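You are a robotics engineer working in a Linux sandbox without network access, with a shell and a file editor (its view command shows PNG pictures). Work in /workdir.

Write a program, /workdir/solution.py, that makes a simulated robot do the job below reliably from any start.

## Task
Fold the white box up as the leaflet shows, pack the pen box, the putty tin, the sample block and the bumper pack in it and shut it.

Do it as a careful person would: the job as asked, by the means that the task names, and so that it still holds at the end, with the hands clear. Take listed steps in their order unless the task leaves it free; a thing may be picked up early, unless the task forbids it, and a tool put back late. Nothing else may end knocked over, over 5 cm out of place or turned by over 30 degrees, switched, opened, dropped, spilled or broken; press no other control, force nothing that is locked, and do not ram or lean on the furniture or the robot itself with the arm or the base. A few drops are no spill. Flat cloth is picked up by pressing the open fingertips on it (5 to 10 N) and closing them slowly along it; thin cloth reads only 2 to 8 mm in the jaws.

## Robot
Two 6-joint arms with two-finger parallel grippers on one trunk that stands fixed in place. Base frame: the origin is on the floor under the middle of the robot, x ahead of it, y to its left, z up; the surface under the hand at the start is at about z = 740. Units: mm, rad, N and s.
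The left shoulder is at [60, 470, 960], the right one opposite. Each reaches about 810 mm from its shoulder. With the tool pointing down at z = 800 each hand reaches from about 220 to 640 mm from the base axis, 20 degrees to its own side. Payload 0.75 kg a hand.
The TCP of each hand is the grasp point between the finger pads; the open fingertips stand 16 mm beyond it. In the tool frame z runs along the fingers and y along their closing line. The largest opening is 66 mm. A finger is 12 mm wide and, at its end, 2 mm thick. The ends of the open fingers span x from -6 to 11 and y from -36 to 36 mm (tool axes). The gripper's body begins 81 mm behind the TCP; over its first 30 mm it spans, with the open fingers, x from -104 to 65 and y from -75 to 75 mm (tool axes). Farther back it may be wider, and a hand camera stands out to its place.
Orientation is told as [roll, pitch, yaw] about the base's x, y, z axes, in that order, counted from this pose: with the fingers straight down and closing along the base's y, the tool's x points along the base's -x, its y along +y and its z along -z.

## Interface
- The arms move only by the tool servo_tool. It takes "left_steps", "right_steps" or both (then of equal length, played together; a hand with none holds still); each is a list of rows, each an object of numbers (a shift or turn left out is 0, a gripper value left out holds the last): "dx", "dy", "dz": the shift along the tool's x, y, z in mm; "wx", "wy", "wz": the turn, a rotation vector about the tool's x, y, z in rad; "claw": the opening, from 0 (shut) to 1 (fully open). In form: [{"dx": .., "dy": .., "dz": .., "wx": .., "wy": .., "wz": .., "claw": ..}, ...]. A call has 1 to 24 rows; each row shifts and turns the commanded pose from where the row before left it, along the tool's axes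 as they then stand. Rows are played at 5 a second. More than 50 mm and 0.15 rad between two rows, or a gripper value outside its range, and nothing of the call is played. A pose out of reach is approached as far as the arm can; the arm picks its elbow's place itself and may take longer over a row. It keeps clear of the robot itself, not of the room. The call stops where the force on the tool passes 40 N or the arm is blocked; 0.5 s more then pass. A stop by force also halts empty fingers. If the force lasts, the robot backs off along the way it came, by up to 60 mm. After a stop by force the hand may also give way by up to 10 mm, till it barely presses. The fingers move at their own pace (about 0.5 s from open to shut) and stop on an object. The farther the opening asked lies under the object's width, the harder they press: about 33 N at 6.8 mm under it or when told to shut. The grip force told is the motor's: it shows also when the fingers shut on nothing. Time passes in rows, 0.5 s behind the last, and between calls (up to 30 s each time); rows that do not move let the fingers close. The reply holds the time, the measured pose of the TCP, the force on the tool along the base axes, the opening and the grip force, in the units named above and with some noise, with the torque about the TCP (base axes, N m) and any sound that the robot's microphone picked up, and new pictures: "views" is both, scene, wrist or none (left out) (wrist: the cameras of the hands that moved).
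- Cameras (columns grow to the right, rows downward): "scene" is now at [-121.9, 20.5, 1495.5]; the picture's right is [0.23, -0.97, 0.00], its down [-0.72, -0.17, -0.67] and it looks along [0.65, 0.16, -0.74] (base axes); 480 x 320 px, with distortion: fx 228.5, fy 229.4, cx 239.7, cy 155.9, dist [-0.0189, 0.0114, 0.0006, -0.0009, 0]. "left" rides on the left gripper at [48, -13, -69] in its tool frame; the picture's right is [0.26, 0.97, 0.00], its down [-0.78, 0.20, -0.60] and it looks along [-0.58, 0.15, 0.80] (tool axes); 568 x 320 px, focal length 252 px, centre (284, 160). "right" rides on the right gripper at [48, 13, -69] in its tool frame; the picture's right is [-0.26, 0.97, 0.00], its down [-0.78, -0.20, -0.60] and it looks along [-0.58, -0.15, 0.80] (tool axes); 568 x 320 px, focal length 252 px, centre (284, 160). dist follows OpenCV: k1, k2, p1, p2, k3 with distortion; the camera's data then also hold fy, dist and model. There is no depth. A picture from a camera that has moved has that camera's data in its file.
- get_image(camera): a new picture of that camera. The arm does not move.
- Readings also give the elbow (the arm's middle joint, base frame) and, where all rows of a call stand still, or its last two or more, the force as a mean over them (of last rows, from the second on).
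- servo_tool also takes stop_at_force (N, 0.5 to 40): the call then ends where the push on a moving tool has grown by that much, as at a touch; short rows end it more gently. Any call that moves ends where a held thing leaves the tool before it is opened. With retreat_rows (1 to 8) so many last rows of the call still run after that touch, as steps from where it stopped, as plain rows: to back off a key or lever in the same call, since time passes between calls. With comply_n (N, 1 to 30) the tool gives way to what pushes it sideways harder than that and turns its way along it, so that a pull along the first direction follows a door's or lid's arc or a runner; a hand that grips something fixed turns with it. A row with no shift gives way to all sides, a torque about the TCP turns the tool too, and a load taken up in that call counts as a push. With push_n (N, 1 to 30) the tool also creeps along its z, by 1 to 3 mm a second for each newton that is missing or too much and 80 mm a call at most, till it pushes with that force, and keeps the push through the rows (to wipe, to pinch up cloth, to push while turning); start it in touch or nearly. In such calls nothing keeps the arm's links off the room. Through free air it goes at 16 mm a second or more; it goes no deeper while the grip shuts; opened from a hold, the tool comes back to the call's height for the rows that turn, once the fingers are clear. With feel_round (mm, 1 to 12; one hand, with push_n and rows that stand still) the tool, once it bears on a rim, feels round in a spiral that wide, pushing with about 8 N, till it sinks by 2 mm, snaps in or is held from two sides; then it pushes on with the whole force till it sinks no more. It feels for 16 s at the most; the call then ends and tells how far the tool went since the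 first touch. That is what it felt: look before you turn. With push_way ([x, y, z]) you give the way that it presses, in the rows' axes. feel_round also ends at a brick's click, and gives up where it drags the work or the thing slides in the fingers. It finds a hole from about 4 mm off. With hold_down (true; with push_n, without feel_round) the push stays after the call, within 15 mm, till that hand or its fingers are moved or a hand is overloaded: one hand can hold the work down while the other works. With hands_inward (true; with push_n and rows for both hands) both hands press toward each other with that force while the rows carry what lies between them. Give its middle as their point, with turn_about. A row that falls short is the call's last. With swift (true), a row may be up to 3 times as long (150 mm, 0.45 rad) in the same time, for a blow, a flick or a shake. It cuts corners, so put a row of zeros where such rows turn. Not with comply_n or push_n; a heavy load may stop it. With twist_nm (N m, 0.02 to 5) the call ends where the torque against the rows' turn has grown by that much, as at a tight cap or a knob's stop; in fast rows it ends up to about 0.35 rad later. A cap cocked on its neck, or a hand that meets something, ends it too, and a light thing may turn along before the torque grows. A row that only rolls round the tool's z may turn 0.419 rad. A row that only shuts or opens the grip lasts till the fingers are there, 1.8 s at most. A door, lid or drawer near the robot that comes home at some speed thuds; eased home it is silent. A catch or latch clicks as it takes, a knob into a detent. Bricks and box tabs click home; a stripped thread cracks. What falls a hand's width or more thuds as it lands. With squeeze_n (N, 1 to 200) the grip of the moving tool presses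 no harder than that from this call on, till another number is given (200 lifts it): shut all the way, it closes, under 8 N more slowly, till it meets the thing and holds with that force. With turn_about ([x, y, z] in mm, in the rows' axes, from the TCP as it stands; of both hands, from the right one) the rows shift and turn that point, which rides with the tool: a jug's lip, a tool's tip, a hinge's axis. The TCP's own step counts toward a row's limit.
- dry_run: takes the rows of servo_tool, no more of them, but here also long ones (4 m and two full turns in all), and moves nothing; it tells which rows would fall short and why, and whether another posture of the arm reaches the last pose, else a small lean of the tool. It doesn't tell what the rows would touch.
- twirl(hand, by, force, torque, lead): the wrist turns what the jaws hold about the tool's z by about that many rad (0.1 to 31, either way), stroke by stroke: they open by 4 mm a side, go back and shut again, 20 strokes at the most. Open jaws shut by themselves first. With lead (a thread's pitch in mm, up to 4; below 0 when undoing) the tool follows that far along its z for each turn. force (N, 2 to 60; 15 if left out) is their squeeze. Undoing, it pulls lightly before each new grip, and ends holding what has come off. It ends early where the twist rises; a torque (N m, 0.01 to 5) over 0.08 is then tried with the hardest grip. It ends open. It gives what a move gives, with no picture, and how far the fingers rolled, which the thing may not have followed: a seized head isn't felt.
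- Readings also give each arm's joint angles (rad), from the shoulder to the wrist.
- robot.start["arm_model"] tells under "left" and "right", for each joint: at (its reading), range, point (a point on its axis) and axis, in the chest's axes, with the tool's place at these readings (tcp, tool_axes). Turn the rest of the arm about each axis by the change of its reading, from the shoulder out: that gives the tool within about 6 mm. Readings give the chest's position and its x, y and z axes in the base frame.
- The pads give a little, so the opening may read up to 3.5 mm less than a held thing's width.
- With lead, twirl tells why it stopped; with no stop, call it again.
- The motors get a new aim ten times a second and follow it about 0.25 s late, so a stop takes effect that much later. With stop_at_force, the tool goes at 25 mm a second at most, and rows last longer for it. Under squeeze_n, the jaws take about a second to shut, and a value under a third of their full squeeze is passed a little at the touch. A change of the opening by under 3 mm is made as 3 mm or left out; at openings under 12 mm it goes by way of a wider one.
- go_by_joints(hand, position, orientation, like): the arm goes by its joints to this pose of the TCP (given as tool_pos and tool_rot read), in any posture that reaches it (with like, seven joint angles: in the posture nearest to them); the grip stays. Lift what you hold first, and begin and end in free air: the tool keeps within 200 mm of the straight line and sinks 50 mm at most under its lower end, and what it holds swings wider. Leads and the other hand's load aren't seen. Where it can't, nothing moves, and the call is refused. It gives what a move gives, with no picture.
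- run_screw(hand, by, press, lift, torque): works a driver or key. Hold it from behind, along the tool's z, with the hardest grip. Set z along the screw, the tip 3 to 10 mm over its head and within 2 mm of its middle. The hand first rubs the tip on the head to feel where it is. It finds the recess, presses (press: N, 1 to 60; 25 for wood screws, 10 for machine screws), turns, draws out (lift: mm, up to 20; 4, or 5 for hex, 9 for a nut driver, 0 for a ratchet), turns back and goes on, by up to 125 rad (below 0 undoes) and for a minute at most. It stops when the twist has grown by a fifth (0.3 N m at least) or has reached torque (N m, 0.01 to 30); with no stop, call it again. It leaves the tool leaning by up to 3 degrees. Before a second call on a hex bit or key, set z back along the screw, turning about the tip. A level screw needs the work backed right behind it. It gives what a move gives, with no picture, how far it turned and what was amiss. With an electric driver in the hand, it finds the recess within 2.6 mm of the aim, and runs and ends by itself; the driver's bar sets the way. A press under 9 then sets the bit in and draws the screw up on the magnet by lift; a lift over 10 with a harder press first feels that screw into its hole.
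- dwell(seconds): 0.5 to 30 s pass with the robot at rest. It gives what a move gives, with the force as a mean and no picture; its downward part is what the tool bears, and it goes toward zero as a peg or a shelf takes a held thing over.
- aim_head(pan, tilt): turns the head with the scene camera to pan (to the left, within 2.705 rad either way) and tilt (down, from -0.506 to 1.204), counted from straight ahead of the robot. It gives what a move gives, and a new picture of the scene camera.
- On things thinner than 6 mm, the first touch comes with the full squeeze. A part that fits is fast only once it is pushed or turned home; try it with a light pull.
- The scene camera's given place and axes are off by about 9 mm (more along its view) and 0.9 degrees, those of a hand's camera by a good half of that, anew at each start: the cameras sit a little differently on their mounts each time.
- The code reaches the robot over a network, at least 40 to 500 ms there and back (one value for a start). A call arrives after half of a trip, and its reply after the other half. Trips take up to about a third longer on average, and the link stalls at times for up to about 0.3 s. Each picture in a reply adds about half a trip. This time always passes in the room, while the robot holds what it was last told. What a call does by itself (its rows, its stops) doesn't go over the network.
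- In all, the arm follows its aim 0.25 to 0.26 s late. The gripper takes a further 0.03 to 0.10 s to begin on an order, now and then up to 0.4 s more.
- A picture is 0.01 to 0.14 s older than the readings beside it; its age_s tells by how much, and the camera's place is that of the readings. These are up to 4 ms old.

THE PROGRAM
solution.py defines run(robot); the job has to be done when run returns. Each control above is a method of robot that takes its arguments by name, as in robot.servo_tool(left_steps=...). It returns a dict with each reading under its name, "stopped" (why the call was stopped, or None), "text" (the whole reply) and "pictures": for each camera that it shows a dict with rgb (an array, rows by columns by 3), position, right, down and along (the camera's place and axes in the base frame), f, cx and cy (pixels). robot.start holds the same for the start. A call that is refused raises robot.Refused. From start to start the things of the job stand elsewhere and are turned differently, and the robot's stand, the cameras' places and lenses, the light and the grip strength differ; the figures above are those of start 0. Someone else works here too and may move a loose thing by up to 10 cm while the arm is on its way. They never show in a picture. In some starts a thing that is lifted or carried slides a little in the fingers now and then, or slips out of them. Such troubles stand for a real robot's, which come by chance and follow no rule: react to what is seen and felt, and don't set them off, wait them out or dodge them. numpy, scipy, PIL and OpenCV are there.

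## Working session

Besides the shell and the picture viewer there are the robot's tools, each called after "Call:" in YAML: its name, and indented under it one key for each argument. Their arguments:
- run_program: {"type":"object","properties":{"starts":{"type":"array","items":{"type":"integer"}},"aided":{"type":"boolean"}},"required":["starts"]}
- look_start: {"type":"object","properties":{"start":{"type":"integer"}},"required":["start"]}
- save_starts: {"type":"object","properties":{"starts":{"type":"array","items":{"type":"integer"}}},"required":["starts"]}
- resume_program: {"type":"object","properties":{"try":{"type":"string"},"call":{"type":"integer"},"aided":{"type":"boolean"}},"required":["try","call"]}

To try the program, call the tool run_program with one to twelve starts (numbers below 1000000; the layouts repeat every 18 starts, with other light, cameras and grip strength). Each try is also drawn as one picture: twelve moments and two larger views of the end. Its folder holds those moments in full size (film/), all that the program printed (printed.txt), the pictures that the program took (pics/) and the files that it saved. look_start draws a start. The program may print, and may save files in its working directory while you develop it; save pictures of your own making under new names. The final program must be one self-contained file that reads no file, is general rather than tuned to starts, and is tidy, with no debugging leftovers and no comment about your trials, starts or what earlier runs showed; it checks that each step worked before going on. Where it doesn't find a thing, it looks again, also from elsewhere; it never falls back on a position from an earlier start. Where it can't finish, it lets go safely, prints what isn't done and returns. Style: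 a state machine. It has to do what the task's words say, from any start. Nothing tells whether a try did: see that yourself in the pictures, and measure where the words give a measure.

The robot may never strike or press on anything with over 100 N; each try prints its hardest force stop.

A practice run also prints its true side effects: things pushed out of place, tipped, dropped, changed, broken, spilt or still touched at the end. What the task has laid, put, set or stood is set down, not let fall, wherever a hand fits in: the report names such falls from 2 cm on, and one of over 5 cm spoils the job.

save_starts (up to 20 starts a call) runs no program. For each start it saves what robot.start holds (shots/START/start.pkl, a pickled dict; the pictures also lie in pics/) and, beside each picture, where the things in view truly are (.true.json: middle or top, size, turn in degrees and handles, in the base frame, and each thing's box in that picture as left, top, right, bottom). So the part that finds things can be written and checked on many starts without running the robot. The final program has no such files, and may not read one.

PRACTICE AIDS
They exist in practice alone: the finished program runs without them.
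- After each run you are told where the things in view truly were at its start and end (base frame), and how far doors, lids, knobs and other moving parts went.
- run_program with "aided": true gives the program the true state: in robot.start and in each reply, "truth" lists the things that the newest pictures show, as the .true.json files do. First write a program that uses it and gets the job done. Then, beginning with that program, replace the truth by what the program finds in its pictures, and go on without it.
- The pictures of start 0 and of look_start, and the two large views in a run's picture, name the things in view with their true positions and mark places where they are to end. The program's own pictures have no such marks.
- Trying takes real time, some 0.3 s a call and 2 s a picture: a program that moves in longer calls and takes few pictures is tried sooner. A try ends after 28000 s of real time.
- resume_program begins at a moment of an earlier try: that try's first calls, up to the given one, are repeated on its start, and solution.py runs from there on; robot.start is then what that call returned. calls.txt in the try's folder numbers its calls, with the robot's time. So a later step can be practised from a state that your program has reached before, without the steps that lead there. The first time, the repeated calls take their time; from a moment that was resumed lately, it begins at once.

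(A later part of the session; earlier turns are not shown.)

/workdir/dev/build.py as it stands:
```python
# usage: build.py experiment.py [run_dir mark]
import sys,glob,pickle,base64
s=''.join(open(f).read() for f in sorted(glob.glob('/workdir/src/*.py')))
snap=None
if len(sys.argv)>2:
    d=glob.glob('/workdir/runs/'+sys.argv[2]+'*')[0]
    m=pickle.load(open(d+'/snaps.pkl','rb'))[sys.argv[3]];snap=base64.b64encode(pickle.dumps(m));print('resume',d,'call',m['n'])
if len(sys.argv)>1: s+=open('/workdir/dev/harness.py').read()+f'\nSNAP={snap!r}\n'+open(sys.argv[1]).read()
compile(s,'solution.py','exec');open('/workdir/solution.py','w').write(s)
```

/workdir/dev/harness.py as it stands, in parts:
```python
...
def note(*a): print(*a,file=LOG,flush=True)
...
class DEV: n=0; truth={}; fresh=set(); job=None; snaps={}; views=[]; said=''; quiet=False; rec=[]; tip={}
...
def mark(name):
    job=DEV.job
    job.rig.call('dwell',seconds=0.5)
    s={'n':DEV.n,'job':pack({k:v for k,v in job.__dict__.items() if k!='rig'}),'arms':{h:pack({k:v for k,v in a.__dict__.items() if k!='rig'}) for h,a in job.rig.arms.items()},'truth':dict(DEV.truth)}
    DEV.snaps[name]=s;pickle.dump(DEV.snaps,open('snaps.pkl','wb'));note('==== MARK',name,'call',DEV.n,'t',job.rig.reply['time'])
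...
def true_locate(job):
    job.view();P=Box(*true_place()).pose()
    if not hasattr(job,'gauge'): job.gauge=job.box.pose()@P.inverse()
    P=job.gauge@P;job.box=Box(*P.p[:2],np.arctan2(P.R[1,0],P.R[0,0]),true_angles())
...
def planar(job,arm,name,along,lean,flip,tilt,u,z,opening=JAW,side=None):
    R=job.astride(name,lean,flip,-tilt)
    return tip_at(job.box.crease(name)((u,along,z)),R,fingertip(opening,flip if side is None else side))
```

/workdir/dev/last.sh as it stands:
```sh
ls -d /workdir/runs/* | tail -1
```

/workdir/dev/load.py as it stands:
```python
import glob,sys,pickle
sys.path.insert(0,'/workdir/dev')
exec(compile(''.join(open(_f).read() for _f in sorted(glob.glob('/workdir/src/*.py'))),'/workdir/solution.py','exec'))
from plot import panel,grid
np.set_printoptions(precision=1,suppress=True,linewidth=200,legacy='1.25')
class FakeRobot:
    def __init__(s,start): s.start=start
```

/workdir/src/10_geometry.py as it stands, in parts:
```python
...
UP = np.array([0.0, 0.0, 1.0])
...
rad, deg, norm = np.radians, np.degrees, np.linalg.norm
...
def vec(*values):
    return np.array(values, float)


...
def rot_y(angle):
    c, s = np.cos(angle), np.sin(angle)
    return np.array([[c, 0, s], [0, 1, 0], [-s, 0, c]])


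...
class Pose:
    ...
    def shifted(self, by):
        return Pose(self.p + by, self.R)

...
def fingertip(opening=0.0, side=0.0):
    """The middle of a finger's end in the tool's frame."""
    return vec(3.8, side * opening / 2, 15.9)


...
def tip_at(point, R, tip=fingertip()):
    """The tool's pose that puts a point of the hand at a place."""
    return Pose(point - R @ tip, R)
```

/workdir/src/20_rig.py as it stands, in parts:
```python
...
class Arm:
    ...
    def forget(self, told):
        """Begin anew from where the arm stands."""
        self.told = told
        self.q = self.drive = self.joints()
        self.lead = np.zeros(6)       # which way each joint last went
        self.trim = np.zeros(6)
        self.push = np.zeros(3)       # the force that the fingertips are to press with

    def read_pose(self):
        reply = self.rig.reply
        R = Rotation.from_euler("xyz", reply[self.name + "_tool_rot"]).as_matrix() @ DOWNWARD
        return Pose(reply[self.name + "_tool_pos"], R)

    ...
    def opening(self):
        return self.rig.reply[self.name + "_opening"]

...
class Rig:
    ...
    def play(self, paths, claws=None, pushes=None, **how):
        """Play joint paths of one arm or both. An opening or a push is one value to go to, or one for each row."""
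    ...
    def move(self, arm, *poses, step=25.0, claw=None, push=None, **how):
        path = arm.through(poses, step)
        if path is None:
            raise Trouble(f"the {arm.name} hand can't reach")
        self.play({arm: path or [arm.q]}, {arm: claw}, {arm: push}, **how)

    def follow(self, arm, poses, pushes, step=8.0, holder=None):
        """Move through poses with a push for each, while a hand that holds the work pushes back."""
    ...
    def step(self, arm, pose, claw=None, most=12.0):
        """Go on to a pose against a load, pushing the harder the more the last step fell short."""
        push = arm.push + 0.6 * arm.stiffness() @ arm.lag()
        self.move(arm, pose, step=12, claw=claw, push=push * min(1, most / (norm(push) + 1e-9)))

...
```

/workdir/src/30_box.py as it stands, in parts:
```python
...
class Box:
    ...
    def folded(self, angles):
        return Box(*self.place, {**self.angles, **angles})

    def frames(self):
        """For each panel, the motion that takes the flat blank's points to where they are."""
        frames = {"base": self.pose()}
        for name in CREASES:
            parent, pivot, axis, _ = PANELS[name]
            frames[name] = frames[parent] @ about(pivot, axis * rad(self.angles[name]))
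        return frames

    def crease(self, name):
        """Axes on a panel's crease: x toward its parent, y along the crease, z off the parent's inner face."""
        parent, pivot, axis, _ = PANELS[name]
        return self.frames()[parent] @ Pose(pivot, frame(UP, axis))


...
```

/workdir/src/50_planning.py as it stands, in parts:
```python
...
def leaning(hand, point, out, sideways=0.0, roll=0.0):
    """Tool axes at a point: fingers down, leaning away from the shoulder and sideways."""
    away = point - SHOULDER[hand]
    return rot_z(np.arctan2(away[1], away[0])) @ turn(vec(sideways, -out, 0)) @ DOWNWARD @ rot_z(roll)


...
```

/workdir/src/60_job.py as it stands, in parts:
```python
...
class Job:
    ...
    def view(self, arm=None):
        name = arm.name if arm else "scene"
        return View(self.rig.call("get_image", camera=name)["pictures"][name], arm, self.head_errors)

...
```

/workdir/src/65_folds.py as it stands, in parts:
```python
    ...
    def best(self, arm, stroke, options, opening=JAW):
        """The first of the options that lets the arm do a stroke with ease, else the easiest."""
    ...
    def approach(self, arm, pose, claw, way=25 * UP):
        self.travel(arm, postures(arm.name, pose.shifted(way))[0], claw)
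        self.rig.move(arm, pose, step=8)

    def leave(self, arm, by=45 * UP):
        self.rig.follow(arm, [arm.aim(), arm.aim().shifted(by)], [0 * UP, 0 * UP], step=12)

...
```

Call:
resume_program:
  try: "064_start3"
  call: 154
  aided: true

```text
start 3: the program ran to its end; ended at 446 s after 48 calls; force stops 1, the hardest at 40 N; side effects: kit box is still touched; kit box front is still touched; kit box inner is still touched; picture: runs/065_start3/film.png
truly, at the start (base frame, mm): white box middle [463.0, -21.0, 741.0], turned 3.0 degrees; pen box middle [423.0, 545.0, 750.0], turned 126.0 degrees; white box inside top [463.0, -20.0, 743.0], turned 3.0 degrees; putty tin middle [298.0, 387.0, 750.0], turned 30.0 degrees; sample block middle [692.0, -318.0, 749.0], turned 151.0 degrees; bumper pack middle [443.0, -331.0, 750.0], turned -142.0 degrees; white box left front ear middle [354.0, -150.0, 741.0], turned to -0.0 degrees (shut 90.0, open 0.0); white box left side middle [347.0, -28.0, 741.0], turned to 0.0 degrees (shut 90.0, open 0.0); white box front wall middle [470.0, -142.0, 741.0], turned to -0.0 degrees (shut 90.0, open 0.0); white box wall top middle [471.0, -170.0, 741.0], turned to -0.0 degrees (shut 90.0, open 0.0); white box inner wall middle [473.0, -198.0, 741.0], turned to 0.0 degrees (shut 90.0, open 0.0); white box left lid wing middle [343.0, 213.0, 741.0], turned to 0.0 degrees (shut 90.0, open 0.0); white box left back ear middle [340.0, 93.0, 741.0], turned to 0.0 degrees (shut 90.0, open 0.0); white box lid middle [449.0, 216.0, 741.0], turned to 0.0 degrees (shut 90.0, open 0.0); white box back wall middle [456.0, 100.0, 741.0], turned to -0.0 degrees (shut 90.0, open 0.0); white box right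 front ear middle [586.0, -137.0, 741.0], turned to -0.0 degrees (shut 90.0, open 0.0)
truly, at the end (base frame, mm): white box middle [418.0, -41.0, 741.0], turned 2.0 degrees; pen box middle [423.0, 545.0, 750.0], turned 126.0 degrees; white box inside top [418.0, -39.0, 743.0], turned 2.0 degrees; putty tin middle [298.0, 387.0, 750.0], turned 30.0 degrees; sample block middle [692.0, -318.0, 749.0], turned 151.0 degrees; bumper pack middle [443.0, -331.0, 750.0], turned -142.0 degrees; white box wall top middle [420.0, -133.0, 791.0], turned to 87.8 degrees (shut 90.0, open 0.0); white box inner wall middle [419.0, -106.0, 788.0], turned to 7.0 degrees (shut 90.0, open 0.0); white box front wall middle [420.0, -137.0, 766.0], turned to 90.6 degrees (shut 90.0, open 0.0); white box right back ear middle [506.0, 82.0, 766.0], turned to 0.0 degrees (shut 90.0, open 0.0); white box right side middle [509.0, -38.0, 766.0], turned to 89.0 degrees (shut 90.0, open 0.0); white box back wall middle [414.0, 80.0, 742.0], turned to 0.1 degrees (shut 90.0, open 0.0); white box left side middle [327.0, -44.0, 766.0], turned to 91.2 degrees (shut 90.0, open 0.0); white box right lid wing middle [517.0, 202.0, 742.0], turned to 0.1 degrees (shut 90.0, open 0.0); white box left back ear middle [323.0, 77.0, 766.0], turned to 0.0 degrees (shut 90.0, open 0.0); white box lid middle [411.0, 196.0, 742.0], turned to -0.2 degrees (shut 90.0, open 0.0)
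truly, parts that move: white box left front ear turns from 90 (shut) to 0 (open) degrees: -0 at the start, -0 to 89.3 on the way, 89.3 at the end; white box left side turns from 90 (shut) to 0 (open) degrees: 0 at the start, 0 to 91.6 on the way, 91.2 at the end; white box front wall turns from 90 (shut) to 0 (open) degrees: -0 at the start, -0 to 90.8 on the way, 90.6 at the end; white box wall top turns from 90 (shut) to 0 (open) degrees: -0 at the start, -0 to 107.4 on the way, 87.8 at the end; white box inner wall turns from 90 (shut) to 0 (open) degrees: 0 at the start, 0 to 10.2 on the way, 7 at the end; white box left lid wing turns from 90 (shut) to 0 (open) degrees: 0 at the start, 0 to 0 on the way, 0 at the end; white box left back ear turns from 90 (shut) to 0 (open) degrees: 0 at the start, 0 to 0 on the way, 0 at the end; white box lid turns from 90 (shut) to 0 (open) degrees: 0 at the start, -0.2 to 0 on the way, -0.2 at the end
```

```bash
cd /workdir && cat $(dev/last.sh)/log.txt
```

```text
best left 1.0 (-36, 1)
163 R6 [ -19.7 -158.3 75.3] e[0.1 0.4 0.1] F[ 3 1 -2] o66.0 g0   [418 -43 741 y2 t0] s-=86 s+=66 fe-=71 fe+=74 front=15 rim=63
164 R3 [ -21.9 -157.1 1.9] e[-2. -0.5 -0.3] F[-2 -2 2] o66.0 g0   
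165 R2 [ -14.7 -146.3 1.5] e[ 6. -8.3 0.5] F[-4 -4 4] o66.0 g0   
    12 [ 1.7 -2.1 -1.9]
166 R1 [ -21.3 -135.1 7.3] e[-1.2 -0.4 -3.3] F[ 0 -1 -4] o66.0 g0   [418 -43 741 y2 t0] s-=86 s+=66 fe-=72 fe+=74 front=21 rim=63
    25 [ 4.1 -2.4 -3.7]
167 R2 [ -20.2 -132. 15.8] e[ 0.3 -3.8 -6.2] F[ 0 -4 -5] o66.0 g0   [418 -43 741 y2 t0] s-=83 s+=66 fe-=74 fe+=74 front=31 rim=63
    40 [ 2.3 -0.8 -0.2]
168 R5 [ -20.6 -120.8 29.7] e[-0.5 0. 0.4] F[-2 -5 -1] o66.0 g0   [418 -43 741 y2 t0] s-=85 s+=66 fe-=84 fe+=74 front=55 rim=63
    55 [0.2 2.1 5.6]
169 R4 [ -20.2 -114.2 35.3] e[-0. -1.1 0.9] F[-4 -5 0] o66.0 g0   [418 -42 741 y2 t0] s-=85 s+=66 fe-=86 fe+=82 front=67 rim=61
    68 [0.7 1.5 4.8]
170 R3 [ -20.1 -106.6 37.6] e[-0. -0. 0.9] F[-4 -7 1] o66.0 g0   [418 -42 741 y2 t0] s-=85 s+=66 fe-=88 fe+=92 front=77 rim=59
    78 [1.9 0.4 3.1]
171 R3 [ -20.1 -101.7 38.9] e[0.1 0. 1.2] F[-4 -7 1] o66.0 g0   [418 -42 741 y2 t0] s-=85 s+=66 fe-=89 fe+=102 front=84 rim=57
    85 [ 2.4 -0.1  2.1]
172 R1 [-20.3 -99.6 38.9] e[-0.1 0.1 1. ] F[-5 -8 0] o66.0 g0   [419 -42 741 y2 t0] s-=85 s+=66 fe-=89 fe+=106 front=87 rim=56
    88 [ 2.9 -0.6  1. ]
173 get_image   [419 -42 741 y2 t0] s-=85 s+=66 fe+=106 front=87 rim=56
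174 R4 [-16.3 -98.8 11.5] e[4. 0.2 3.2] F[-2 -5 3] o66.0 g0   [419 -42 741 y2 t0] s-=85 s+=66 fe+=105 front=87 rim=54
175 R3 [-18. -99. 8.6] e[2.4 0. 0.3] F[ 2 -2 21] o65.9 g0   [419 -42 741 y2 t0] s-=85 s+=66 fe+=104 front=87 rim=54
176 R1 [-17.5 -98.7 9.2] e[3. 0.3 1.1] F[ 2 3 21] o66.0 g0   [419 -42 741 y2 t0] s-=85 s+=66 fe+=104 front=86 rim=54
==== MARK clamped call 177 t 404.6
178 L8 [-99.8 56. 8.4] e[-3.6 1. -1. ] F[ 1 -3 19] o65.4 g0   [419 -42 741 y2 t0] s-=84 s+=66 fe+=103 front=86 rim=54
179 L9 [-99.1 53.8 73.4] e[-2.9 -1.3 -1. ] F[ 0 1 -2] o66.0 g0   [419 -42 741 y2 t0] s-=84 s+=66 fe+=104 front=86 rim=54
best left 1.0 (36, -1)
181 L8 [99.1 58.3 68.3] e[ 0.8 2.3 -1. ] F[-5 4 0] o66.0 g0   
182 L8 [100.5 58.2 9.5] e[2.2 2.3 0.2] F[-5 4 3] o66.0 g0   
183 L3 [100.5 57.8 8.9] e[ 2.2 1.8 -0.5] F[ 6 -5 18] o64.7 g0   
184 L7 [84.2 58.8 7. ] e[3.2 2.8 0.1] F[ 8 -7 9] o30.4 g0   [418 -42 741 y2 t0] s-=83 s+=86 fe+=89 front=86 rim=54
185 L2 [82.4 58.4 5.3] e[ 1.4 2.4 -1.6] F[ 6 -4 27] o29.9 g0   [418 -42 741 y2 t0] s-=83 s+=87 fe+=89 front=86 rim=54
==== MARK both call 188 t 422.5
189 R1 [-19.1 -99.5 8.7] e[ 2.4 -0.2 0.5] F[ 1 -5 14] o66.0 g0   
190 R3 [-18.4 -99.9 9.5] e[ 2.8 -0.5 1.1] F[ 1 -2 -1] o66.0 g0   [418 -42 741 y2 t0] s-=83 s+=87 fe+=89 front=87 rim=54
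191 R5 [ -20.4 -100.6 41.9] e[-0.3 -0.6 -2.2] F[-1 -2 -4] o66.0 g0   [418 -42 741 y2 t0] s-=78 s+=87 fe+=89 front=85 rim=54
192 R15 [ -18.6 -102.2 42.8] e[ 1.4 -2. -1.4] F[ 1 -2 0] o66.0 g0   [418 -41 741 y2 t0] s-=76 s+=87 fe+=89 front=83 rim=54
193 R7 [-19.4 -71.6 68.3] e[0.6 3.7 3.1] F[0 0 3] o36.4 g0   [417 -41 741 y2 t0] s-=76 s+=87 fe+=89 front=88 rim=57
194 R1 [-19. -76.2 65.8] e[1. 0.6 2. ] F[0 0 3] o32.8 g0   [417 -41 741 y2 t0] s-=76 s+=87 fe+=89 front=85 rim=63
    65 32 40 [-0.6  1.1  0.9]
195 R3 [-19.4 -70.4 62.6] e[ 0.4 -1.6 1. ] F[-1 -2 0] o38.8 g0   [417 -41 741 y2 t0] s-=78 s+=87 fe+=89 front=85 rim=70 inner=2
    75 39 34 [-1.3  0.8 -0.4]
196 R2 [-19.4 -63.9 58.5] e[0.6 0.3 1.2] F[-4 -3 6] o43.1 g1   [417 -41 741 y2 t0] s-=81 s+=87 fe+=94 front=90 rim=73 inner=4
    85 43 29 [-0.2 -0.9 -2.7]
197 R3 [-18.6 -61. 54. ] e[1.3 0.2 2.5] F[-5 -6 10] o43.0 g1   [417 -41 741 y2 t0] s-=85 s+=88 fe+=96 front=91 rim=78 inner=8
    95 44 22 [ 0.2 -1.3 -3.7]
198 R3 [-18.1 -61.2 49. ] e[1.8 0.2 3. ] F[-5 -5 11] o42.7 g0   [417 -41 741 y2 t0] s-=91 s+=88 fe+=96 front=91 rim=84 inner=10
    105 42 17 [ 1.1 -2.  -5.7]
199 R3 [-18.4 -60.5 48. ] e[1.5 2.1 7.5] F[-10 -9 20] o39.1 g0   [417 -41 741 y2 t0] s-=92 s+=89 fe+=96 front=91 rim=86 inner=10
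    115 40 11 [ 2.1 -2.7 -8.1]
200 R2 [-18. -59.3 48.6] e[ 2. 5.3 13.1] F[-13 -14 26] o35.0 g0   
    125 37 7 [ 3.4 -3.3 -8.8]
201 R1 [-17.7 -60.7 48. ] e[ 2.3 6.8 17.3] F[-16 -15 29] o34.8 g0   
    135 34 4 [ 3.5 -3.4 -8.7]
202 R1 [-16.5 -61.7 49.7] e[ 3.5 9.5 22.9] F[ 0 -1 1] o35.8 g3 stopped in row 1 (right hand): the force on the tool passed its limit at 40 N (the re  [418 -41 741 y2 t0] s-=91 s+=89 fe+=94 front=90 rim=88 inner=7
091, in run
    try: experiment(job)
         ~~~~~~~~~~^^^^^
  File "solution.py", line 1139, in experiment
    rig.step(R,P(out[0],out[2],t,o),o/JAW,10);note('   ',b,round(o),round(t),R.push@C.R)
    ~~~~~~~~^^^^^^^^^^^^^^^^^^^^^^^^^^^^^^^^^
  File "solution.py", line 348, in step
    self.move(arm, pose, step=12, claw=claw, push=push * min(1, most / (norm(push) + 1e-9)))
    ~~~~~~~~~^^^^^^^^^^^^^^^^^^^^^^^^^^^^^^^^^^^^^^^^^^^^^^^^^^^^^^^^^^^^^^^^^^^^^^^^^^^^^^^
  File "solution.py", line 328, in move
    self.play({arm: path or [arm.q]}, {arm: claw}, {arm: push}, **how)
    ~~~~~~~~~^^^^^^^^^^^^^^^^^^^^^^^^^^^^^^^^^^^^^^^^^^^^^^^^^^^^^^^^^
  File "solution.py", line 322, in play
    raise Stopped(stopped)
<run_path>.Stopped: stopped in row 1 (right hand): the force on the tool passed its limit at 40 N (the readings are from after the stop); the commanded pose is now the measured one
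```

```bash
cd /workdir && cut -c1-200 runs/062_start3/log.txt | head -50; cd dev && python3 show.py - 2 1
```

```text
192 L2 [83.5 58.2 6.8] e[ 2.5 2.2 -0.1] F[ 5 -3 31] o29.9 g0   [418 -42 741 y2 t0] s-=75 s+=87 fe-=89 fe+=89 front=88 inner=69
193 L1 [83.6 58.4 6.6] e[ 2.6 2.5 -0.3] F[ 5 -3 15] o30.4 g0   
194 L1 [83.6 58.4 6.6] e[ 2.6 2.5 -0.3] F[ 5 -5 29] o29.6 g0   [418 -42 741 y2 t0] s-=75 s+=88 fe-=89 fe+=89 front=88 inner=69
195 L1 [83.2 58.8 6.3] e[ 2.2 2.8 -0.7] F[ 4 -3 19] o29.8 g0   [418 -42 741 y2 t0] s-=75 s+=87 fe-=89 fe+=89 front=88 inner=69
197 R1 [-19.7 -98.5 9. ] e[1.5 0.2 0.9] F[ 2 -2 14] o66.0 g0   
198 R3 [-19.7 -98.1 10.6] e[1.4 0.6 2.3] F[-1 -4 -2] o66.0 g0   [418 -42 741 y2 t0] s-=75 s+=87 fe-=90 fe+=90 front=89 inner=69
199 R5 [-21.4 -98.1 45.1] e[-1.5 0.9 -1.9] F[ 0 -3 -2] o66.0 g0   [416 -41 741 y1 t0] s-=74 s+=86 fe-=91 fe+=89 front=88 inner=69
200 R15 [-20.2 -99.7 46.6] e[-0.1 -0.5 -0.6] F[ 1 -1 0] o66.0 g0   [416 -40 741 y1 t0] s-=72 s+=86 fe-=89 fe+=89 front=85 inner=69
201 R6 [-21.2 -73.6 73.8] e[-1.1 4.3 4.1] F[-1 -1 5] o31.8 g0   [415 -39 741 y0 t0] s-=72 s+=86 fe-=94 fe+=89 front=89 inner=68
202 R3 [-20.3 -74.1 68.2] e[-0.3 0.9 1.4] F[-1 -2 0] o31.9 g0   [415 -39 741 y0 t0] s-=72 s+=86 fe-=91 fe+=89 front=86 inner=70
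    69 32 [ 1.9 -0.8 -1.2]
203 R2 [-19.9 -66.2 68.3] e[0.1 1.9 2.7] F[-2 -2 1] o38.0 g0   [415 -39 741 y0 t0] s-=72 s+=86 fe-=95 fe+=89 front=88 inner=72
    76 38 [ 2.4 -1.5 -2.4]
204 R3 [-18.9 -59.9 64.5] e[1. 3.8 4.8] F[-6 -7 11] o41.2 g2   [415 -39 741 y0 t0] s-=73 s+=86 fe-=101 fe+=100 front=91 rim=3 inner=73
    88 40 [ 2.8 -2.2 -4.2]
205 R3 [-19.1 -56.4 60.9] e[1.1 6.3 8.1] F[-8 -6 16] o38.8 g1   [415 -39 741 y0 t0] s-=75 s+=85 fe-=106 fe+=145 front=93 rim=5 inner=75
    100 39 [ 2.5 -2.5 -6.5]
206 R2 [-18.9 -55.8 58.4] e[ 1.2 8. 11.5] F[-8 -7 20] o36.7 g2   [415 -39 741 y0 t0] s-=77 s+=85 fe-=107 fe+=150 front=93 rim=6 inner=79
    110 37 [ 2.3 -3.2 -9.2]
207 R2 [-18.7 -56.8 56.7] e[ 1.5 9.2 15.2] F[-11 -8 24] o35.9 g6   [415 -39 741 y0 t0] s-=78 s+=86 fe-=107 fe+=151 front=93 rim=6 inner=83
    120 34 [ 2.1 -3.3 -9.2]
208 R1 [-19.3 -58.3 54.1] e[ 0.9 10.7 17.7] F[-13 -9 27] o35.2 g11   [415 -39 741 y0 t0] s-=79 s+=86 fe-=107 fe+=152 front=93 rim=5 inner=86
    130 31 [ 2.2 -3.5 -9.1]
209 R1 [-18.4 -60.5 52.7] e[ 1.8 12.3 21. ] F[-16 -13 32] o34.0 g22   [415 -39 741 y0 t0] s-=80 s+=86 fe-=106 fe+=149 front=93 inner=94
    140 27 [ 2.3 -3.6 -9. ]
210 R1 [-17.8 -63.2 51.2] e[ 2.3 14.2 23.2] F[-16 -12 32] o33.6 g22   [415 -39 741 y0 t0] s-=81 s+=86 fe-=106 fe+=146 front=92 rim=2 inner=94
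    150 22 [ 2.4 -3.6 -9. ]
211 R1 [-17.6 -66.4 50. ] e[ 2.6 16.2 24.9] F[-10 -4 29] o33.5 g21   [415 -39 741 y0 t0] s-=82 s+=86 fe-=106 fe+=140 front=92 inner=97
    160 17 [ 2.2 -3.5 -9.1]
212 dwell   [415 -39 741 y0 t0] s-=82 s+=86 fe-=105 fe+=140 front=92 inner=99
==== MARK over call 212 t 459.0
213 R2 [-18.3 -65.6 51.2] e[ 1.8 18.6 28.7] F[-14 -10 33] o32.4 g25   [415 -39 741 y0 t0] s-=82 s+=87 fe-=105 fe+=140 front=92 inner=98
214 R1 [-18.3 -65.6 51.2] e[ 1.8 19.7 28.7] F[-6 1 25] o32.4 g25   
215 R1 [-17.9 -66.6 51.6] e[ 2.2 18.7 29.1] F[-5 0 26] o29.9 g25   [415 -39 741 y0 t0] s-=82 s+=89 fe-=104 fe+=141 front=92 inner=100
216 R1 [-17.7 -68.4 51. ] e[ 2.3 16.9 28.5] F[-7 -2 27] o27.6 g25   [415 -39 741 y0 t0] s-=83 s+=92 fe-=104 fe+=142 front=92 inner=101
217 R1 [-17. -69.1 51. ] e[ 3. 16.2 28.5] F[-7 -2 26] o27.4 g25   [415 -39 741 y0 t0] s-=83 s+=92 fe-=103 fe+=142 front=92 inner=102
219 dwell   [415 -39 741 y0 t0] s-=83 s+=93 fe-=103 fe+=142 front=92 inner=102
==== MARK squeezed call 219 t 476.6
```

View /workdir/pics/a.png

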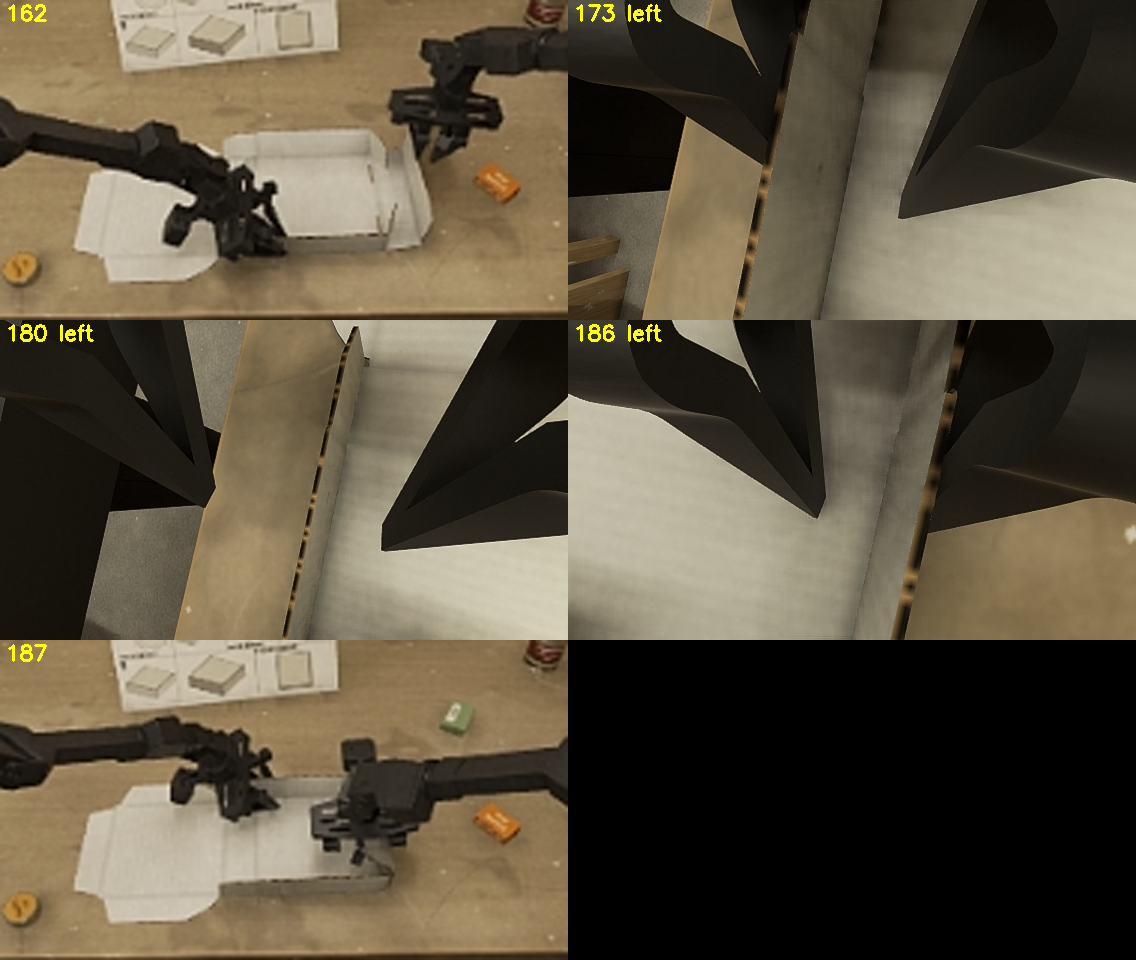

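```bash
cd /workdir && ls runs/065_start3/film runs/065_start3/pics; cat > dev/e2.py <<'EOF'
def experiment(job):
    rig,L,R=job.rig,job.left,job.right
    for a in (L,R): a.forget(a.read_pose())
    job.view(R);job.view(L);job.view()
    note({k:(v['centre'],v.get('size'),v.get('pivot'),v.get('now')) for k,v in DEV.truth.items() if k in DEV.fresh and 'box' in k})
EOF
python3 dev/build.py dev/e2.py 065 both
```

```text
runs/065_start3/film:
00_325s.png
01_343s.png
02_343s.png
03_361s.png
04_382s.png
05_383s.png
06_383s.png
07_405s.png
08_421s.png
09_444s.png
10_444s.png
11_446s.png

runs/065_start3/pics:
207_scene.json
207_scene.png
218_left.json
218_left.png
226_left.json
226_left.png
232_left.json
232_left.png
233_scene.json
233_scene.png
resume /workdir/runs/065_start3 call 188
```

Call:
resume_program:
  try: "065_start3"
  call: 200
  aided: true

```text
start 3: the program ran to its end; ended at 445 s after 3 calls; force stops 0; side effects: kit box is still touched; kit box front is still touched; kit box inner is still touched; picture: runs/066_start3/film.png
truly, at the start (base frame, mm): white box middle [463.0, -21.0, 741.0], turned 3.0 degrees; pen box middle [423.0, 545.0, 750.0], turned 126.0 degrees; white box inside top [463.0, -20.0, 743.0], turned 3.0 degrees; putty tin middle [298.0, 387.0, 750.0], turned 30.0 degrees; sample block middle [692.0, -318.0, 749.0], turned 151.0 degrees; bumper pack middle [443.0, -331.0, 750.0], turned -142.0 degrees; white box left front ear middle [354.0, -150.0, 741.0], turned to -0.0 degrees (shut 90.0, open 0.0); white box left side middle [347.0, -28.0, 741.0], turned to 0.0 degrees (shut 90.0, open 0.0); white box front wall middle [470.0, -142.0, 741.0], turned to -0.0 degrees (shut 90.0, open 0.0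); white box wall top middle [471.0, -170.0, 741.0], turned to -0.0 degrees (shut 90.0, open 0.0); white box inner wall middle [473.0, -198.0, 741.0], turned to 0.0 degrees (shut 90.0, open 0.0); white box left lid wing middle [343.0, 213.0, 741.0], turned to 0.0 degrees (shut 90.0, open 0.0); white box left back ear middle [340.0, 93.0, 741.0], turned to 0.0 degrees (shut 90.0, open 0.0); white box lid middle [449.0, 216.0, 741.0], turned to 0.0 degrees (shut 90.0, open 0.0); white box back wall middle [456.0, 100.0, 741.0], turned to -0.0 degrees (shut 90.0, open 0.0); white box right front ear middle [586.0, -137.0, 741.0], turned to -0.0 degrees (shut 90.0, open 0.0)
truly, at the end (base frame, mm): white box middle [417.0, -41.0, 741.0], turned 2.0 degrees; pen box middle [423.0, 545.0, 750.0], turned 126.0 degrees; white box inside top [417.0, -40.0, 743.0], turned 2.0 degrees; putty tin middle [298.0, 387.0, 750.0], turned 30.0 degrees; sample block middle [692.0, -318.0, 749.0], turned 151.0 degrees; bumper pack middle [443.0, -331.0, 750.0], turned -142.0 degrees; white box wall top middle [420.0, -134.0, 791.0], turned to 85.8 degrees (shut 90.0, open 0.0); white box inner wall middle [419.0, -106.0, 788.0], turned to 10.1 degrees (shut 90.0, open 0.0); white box front wall middle [420.0, -137.0, 766.0], turned to 90.8 degrees (shut 90.0, open 0.0); white box right back ear middle [506.0, 82.0, 766.0], turned to 0.0 degrees (shut 90.0, open 0.0); white box right side middle [509.0, -39.0, 766.0], turned to 88.9 degrees (shut 90.0, open 0.0); white box back wall middle [414.0, 80.0, 742.0], turned to 0.2 degrees (shut 90.0, open 0.0); white box left side middle [327.0, -44.0, 766.0], turned to 91.6 degrees (shut 90.0, open 0.0); white box right lid wing middle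 [517.0, 202.0, 742.0], turned to 0.1 degrees (shut 90.0, open 0.0); white box left back ear middle [323.0, 77.0, 766.0], turned to 0.0 degrees (shut 90.0, open 0.0); white box lid middle [411.0, 196.0, 742.0], turned to -0.2 degrees (shut 90.0, open 0.0)
truly, parts that move: white box left front ear turns from 90 (shut) to 0 (open) degrees: -0 at the start, -0 to 121 on the way, 120.4 at the end; white box left side turns from 90 (shut) to 0 (open) degrees: 0 at the start, 0 to 91.6 on the way, 91.6 at the end; white box front wall turns from 90 (shut) to 0 (open) degrees: -0 at the start, -0 to 90.8 on the way, 90.8 at the end; white box wall top turns from 90 (shut) to 0 (open) degrees: -0 at the start, -0 to 85.8 on the way, 85.8 at the end; white box inner wall turns from 90 (shut) to 0 (open) degrees: 0 at the start, 0 to 10.2 on the way, 10.1 at the end; white box left lid wing turns from 90 (shut) to 0 (open) degrees: 0 at the start, 0 to 0 on the way, 0 at the end; white box left back ear turns from 90 (shut) to 0 (open) degrees: 0 at the start, 0 to 0 on the way, 0 at the end; white box lid turns from 90 (shut) to 0 (open) degrees: 0 at the start, -0.2 to 0 on the way, -0.2 at the end
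```

```bash
cd /workdir && cat $(dev/last.sh)/log.txt | cut -c1-2500; cd dev && python3 show.py - 2 1.5
```

```text
189 get_image   [417 -41 741 y2 t0] s-=92 s+=89 fe-=121 fe+=96 front=91 rim=86 inner=10
190 get_image   [417 -41 741 y2 t0] s-=92 s+=89 fe-=120 fe+=96 front=91 rim=86 inner=10
191 get_image   [417 -41 741 y2 t0] s-=92 s+=89 front=91 rim=86 inner=10
Traceback (most recent call last):
  File "solution.py", line 1091, in run
    try: experiment(job)
         ~~~~~~~~~~^^^^^
  File "solution.py", line 1103, in experiment
    note({k:(v['centre'],v.get('size'),v.get('pivot'),v.get('now')) for k,v in DEV.truth.items() if k in DEV.fresh and 'box' in k})
             ~^^^^^^^^^^
KeyError: 'centre'
```

View /workdir/pics/a.png

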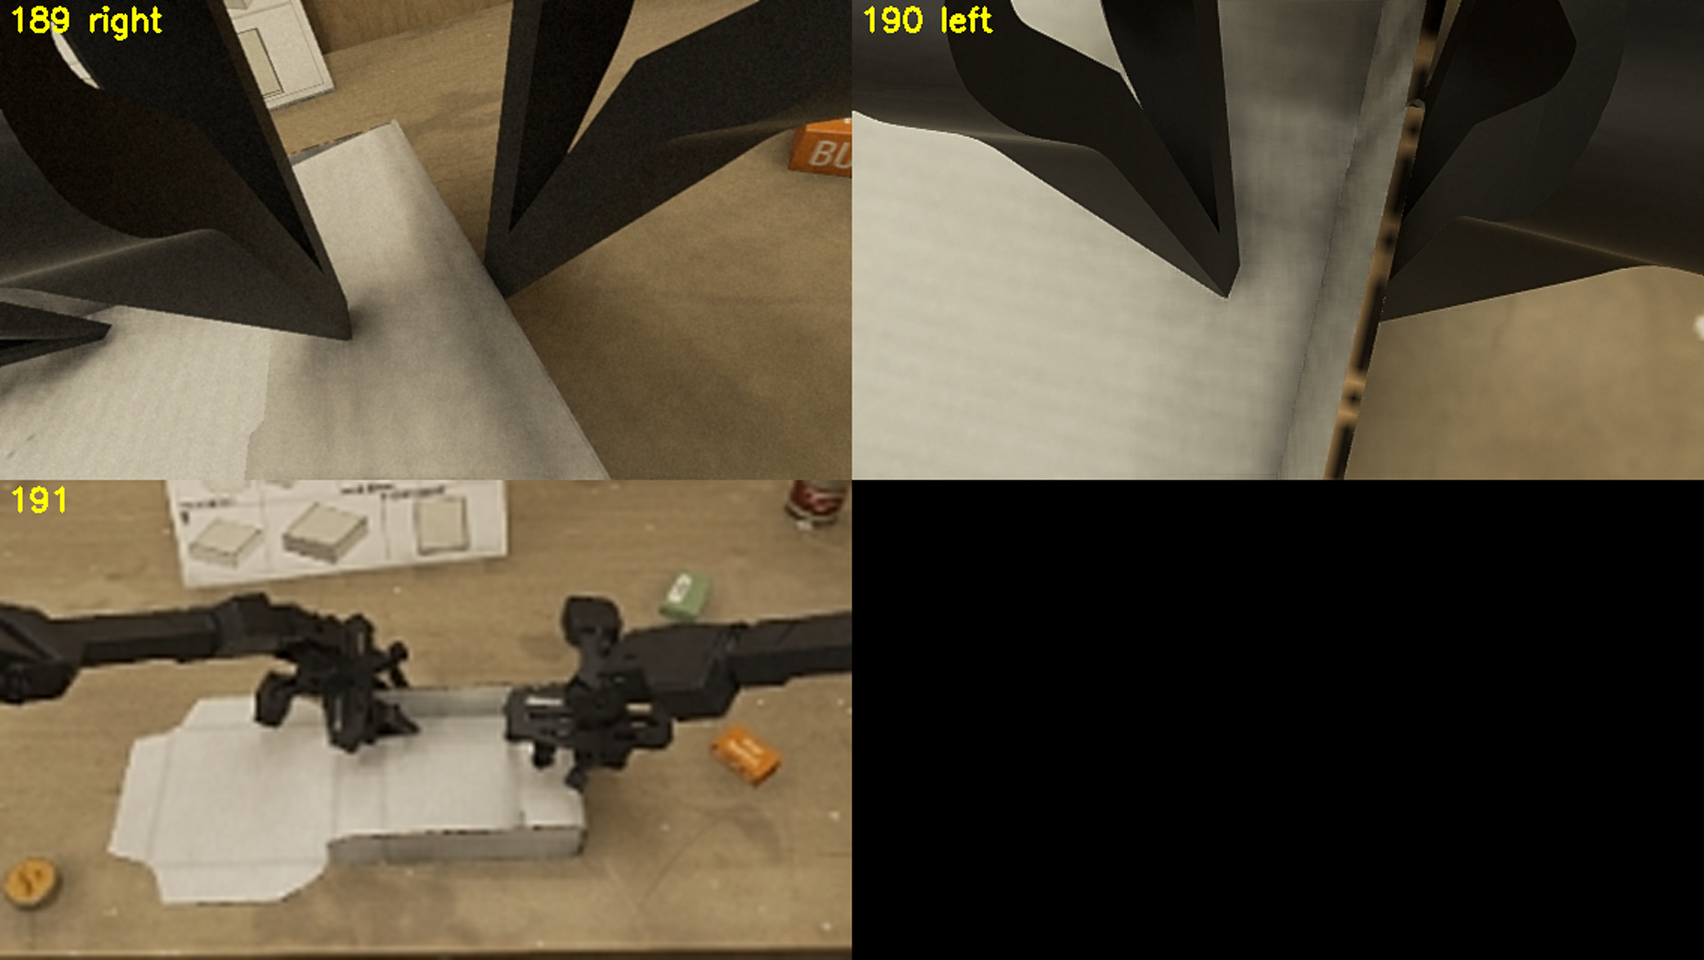

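```bash
cd /workdir
cat > dev/e.py <<'EOF'
def poke_plan(job,arm,points,options,extra=()):
    def stroke(*option):
        Rm=leaning(arm.name,points[0],*rad(option))
        return [tip_at(p,Rm) for p in points]
    return stroke(*job.best(arm,stroke,options,0.0))
def push_side(job,arm,name):
    rig=job.rig;C=job.box.crease(name);now=job.box.angles[name];along=60 if name=='side-' else -60
    A=rad(np.linspace(now-14,92,6))
    pts=[C(rot_y(a)@(-41,along,-4.5)) for a in A]
    P=poke_plan(job,arm,pts,itertools.product((20,30,10,40),(0,15,-15,30,-30),(0,45,-45,90)))
    job.approach(arm,P[0],0.0,30*UP)
    for p in P[1:]: rig.step(arm,p,most=3)
    rig.step(arm,P[-1],most=3)
    rig.follow(arm,[P[-3],P[-3].shifted(35*UP)],[0*UP]*2)
def experiment(job):
    rig,L,R=job.rig,job.left,job.right
    flip=-1
    true_locate(job)
    C=job.box.crease('front');inward=C.R[:,0]
    P=lambda u,z,t,o: planar(job,R,'front',50,-30,flip,t,u,z,o)
    DEV.tip['right']=fingertip(66,flip)
    rig.move(R,P(-62,75,35,66),claw=1.0);rig.move(R,P(-60,4,35,66))
    for f in (12,25,40,55,68,78,85,89):
        t=np.interp(f,(40,90),(35,-6));K=rot_y(rad(f))@(-50,0,-1.5)+12*vec(np.sin(rad(t+5)),0,-np.cos(rad(t+5)))
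        rig.step(R,P(K[0],max(K[2],3),t,66),1.0,6)
    rig.move(R,P(-2,9.5,-6,66),step=8);rig.move(R,push=R.push*(1,1,0)-24*UP);rig.move(R,push=-24*UP)
    rig.play({R:[R.q]*5},{R:0.85},squeeze_n=6)
    true_locate(job)
    mark('anvil')
    job.leave(L,70*UP)
    for n in ('side-','side+'):
        push_side(job,L,n);true_locate(job);job.view(L)
    mark('both')
    B=[50,65,80,95,110,125,140,155,168,178]
    F=[job.box.folded({'front':90,'rim':min(b,90),'inner':b-min(b,90)}).frames()['inner'] for b in B]
    Q=poke_plan(job,L,[f((45,-152.3-32,-3)) for f in F],itertools.product((40,45,50,35),(0,15,-15,30,-30),(0,45,-45,90,-90,135)))
    job.approach(L,Q[0],0.0,30*UP)
    for q,b in zip(Q[1:],B[1:]):
        rig.step(L,q,most=9);note('   ',b,L.push@C.R,R.opening())
        if b in (95,140): job.view(L)
    job.view(L);job.view(R)
    mark('over')
EOF
python3 dev/build.py dev/e.py 064 hem
```

```text
resume /workdir/runs/064_start3 call 154
```

Call:
resume_program:
  try: "064_start3"
  call: 154
  aided: true

```text
start 3: the program ran to its end; ended at 366 s after 1 calls; force stops 0; side effects: kit box is still touched; picture: runs/067_start3/film.png
truly, at the start (base frame, mm): white box middle [463.0, -21.0, 741.0], turned 3.0 degrees; pen box middle [423.0, 545.0, 750.0], turned 126.0 degrees; white box inside top [463.0, -20.0, 743.0], turned 3.0 degrees; putty tin middle [298.0, 387.0, 750.0], turned 30.0 degrees; sample block middle [692.0, -318.0, 749.0], turned 151.0 degrees; bumper pack middle [443.0, -331.0, 750.0], turned -142.0 degrees; white box left front ear middle [354.0, -150.0, 741.0], turned to -0.0 degrees (shut 90.0, open 0.0); white box left side middle [347.0, -28.0, 741.0], turned to 0.0 degrees (shut 90.0, open 0.0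); white box front wall middle [470.0, -142.0, 741.0], turned to -0.0 degrees (shut 90.0, open 0.0); white box wall top middle [471.0, -170.0, 741.0], turned to -0.0 degrees (shut 90.0, open 0.0); white box inner wall middle [473.0, -198.0, 741.0], turned to 0.0 degrees (shut 90.0, open 0.0); white box left lid wing middle [343.0, 213.0, 741.0], turned to 0.0 degrees (shut 90.0, open 0.0); white box left back ear middle [340.0, 93.0, 741.0], turned to 0.0 degrees (shut 90.0, open 0.0); white box lid middle [449.0, 216.0, 741.0], turned to 0.0 degrees (shut 90.0, open 0.0); white box back wall middle [456.0, 100.0, 741.0], turned to -0.0 degrees (shut 90.0, open 0.0); white box right front ear middle [586.0, -137.0, 741.0], turned to -0.0 degrees (shut 90.0, open 0.0)
truly, at the end (base frame, mm): white box middle [420.0, -43.0, 741.0], turned 2.0 degrees; pen box middle [423.0, 545.0, 750.0], turned 126.0 degrees; white box inside top [420.0, -41.0, 743.0], turned 2.0 degrees; putty tin middle [298.0, 387.0, 750.0], turned 30.0 degrees; sample block middle [692.0, -318.0, 749.0], turned 151.0 degrees; bumper pack middle [443.0, -331.0, 750.0], turned -142.0 degrees; white box inner wall middle [425.0, -193.0, 785.0], turned to 1.4 degrees (shut 90.0, open 0.0); white box back wall middle [417.0, 78.0, 741.0], turned to 0.0 degrees (shut 90.0, open 0.0); white box wall top middle [424.0, -188.0, 758.0], turned to 62.7 degrees (shut 90.0, open 0.0); white box front wall middle [424.0, -164.0, 748.0], turned to 15.1 degrees (shut 90.0, open 0.0); white box right front ear middle [499.0, -142.0, 775.0], turned to 73.7 degrees (shut 90.0, open 0.0); white box left front ear middle [346.0, -148.0, 776.0], turned to 71.5 degrees (shut 90.0, open 0.0); white box left side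 middle [318.0, -46.0, 764.0], turned to 64.3 degrees (shut 90.0, open 0.0); white box right back ear middle [518.0, 80.0, 764.0], turned to 0.0 degrees (shut 90.0, open 0.0); white box right side middle [522.0, -40.0, 764.0], turned to 66.1 degrees (shut 90.0, open 0.0); white box lid middle [413.0, 194.0, 741.0], turned to -0.0 degrees (shut 90.0, open 0.0)
truly, parts that move: white box left front ear turns from 90 (shut) to 0 (open) degrees: -0 at the start, -0 to 71.5 on the way, 71.5 at the end; white box left side turns from 90 (shut) to 0 (open) degrees: 0 at the start, 0 to 64.3 on the way, 64.3 at the end; white box front wall turns from 90 (shut) to 0 (open) degrees: -0 at the start, -0 to 15.1 on the way, 15.1 at the end; white box wall top turns from 90 (shut) to 0 (open) degrees: -0 at the start, -0 to 62.7 on the way, 62.7 at the end; white box inner wall turns from 90 (shut) to 0 (open) degrees: 0 at the start, 0 to 1.4 on the way, 1.4 at the end; white box left lid wing turns from 90 (shut) to 0 (open) degrees: 0 at the start, 0 to 0 on the way, 0 at the end; white box left back ear turns from 90 (shut) to 0 (open) degrees: 0 at the start, 0 to 0 on the way, 0 at the end; white box lid turns from 90 (shut) to 0 (open) degrees: 0 at the start, 0 to 0 on the way, -0 at the end
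```

```bash
cd /workdir && cat $(dev/last.sh)/log.txt
```

```text
155 get_image   [420 -43 741 y2 t0] s-=64 s+=66 fe-=72 fe+=74 front=15 rim=63
Traceback (most recent call last):
  File "solution.py", line 1091, in run
    try: experiment(job)
         ~~~~~~~~~~^^^^^
  File "solution.py", line 1120, in experiment
    rig.move(R,P(-62,75,35,66),claw=1.0);rig.move(R,P(-60,4,35,66))
    ~~~~~~~~^^^^^^^^^^^^^^^^^^^^^^^^^^^^
  File "solution.py", line 327, in move
    raise Trouble(f"the {arm.name} hand can't reach")
<run_path>.Trouble: the right hand can't reach
```

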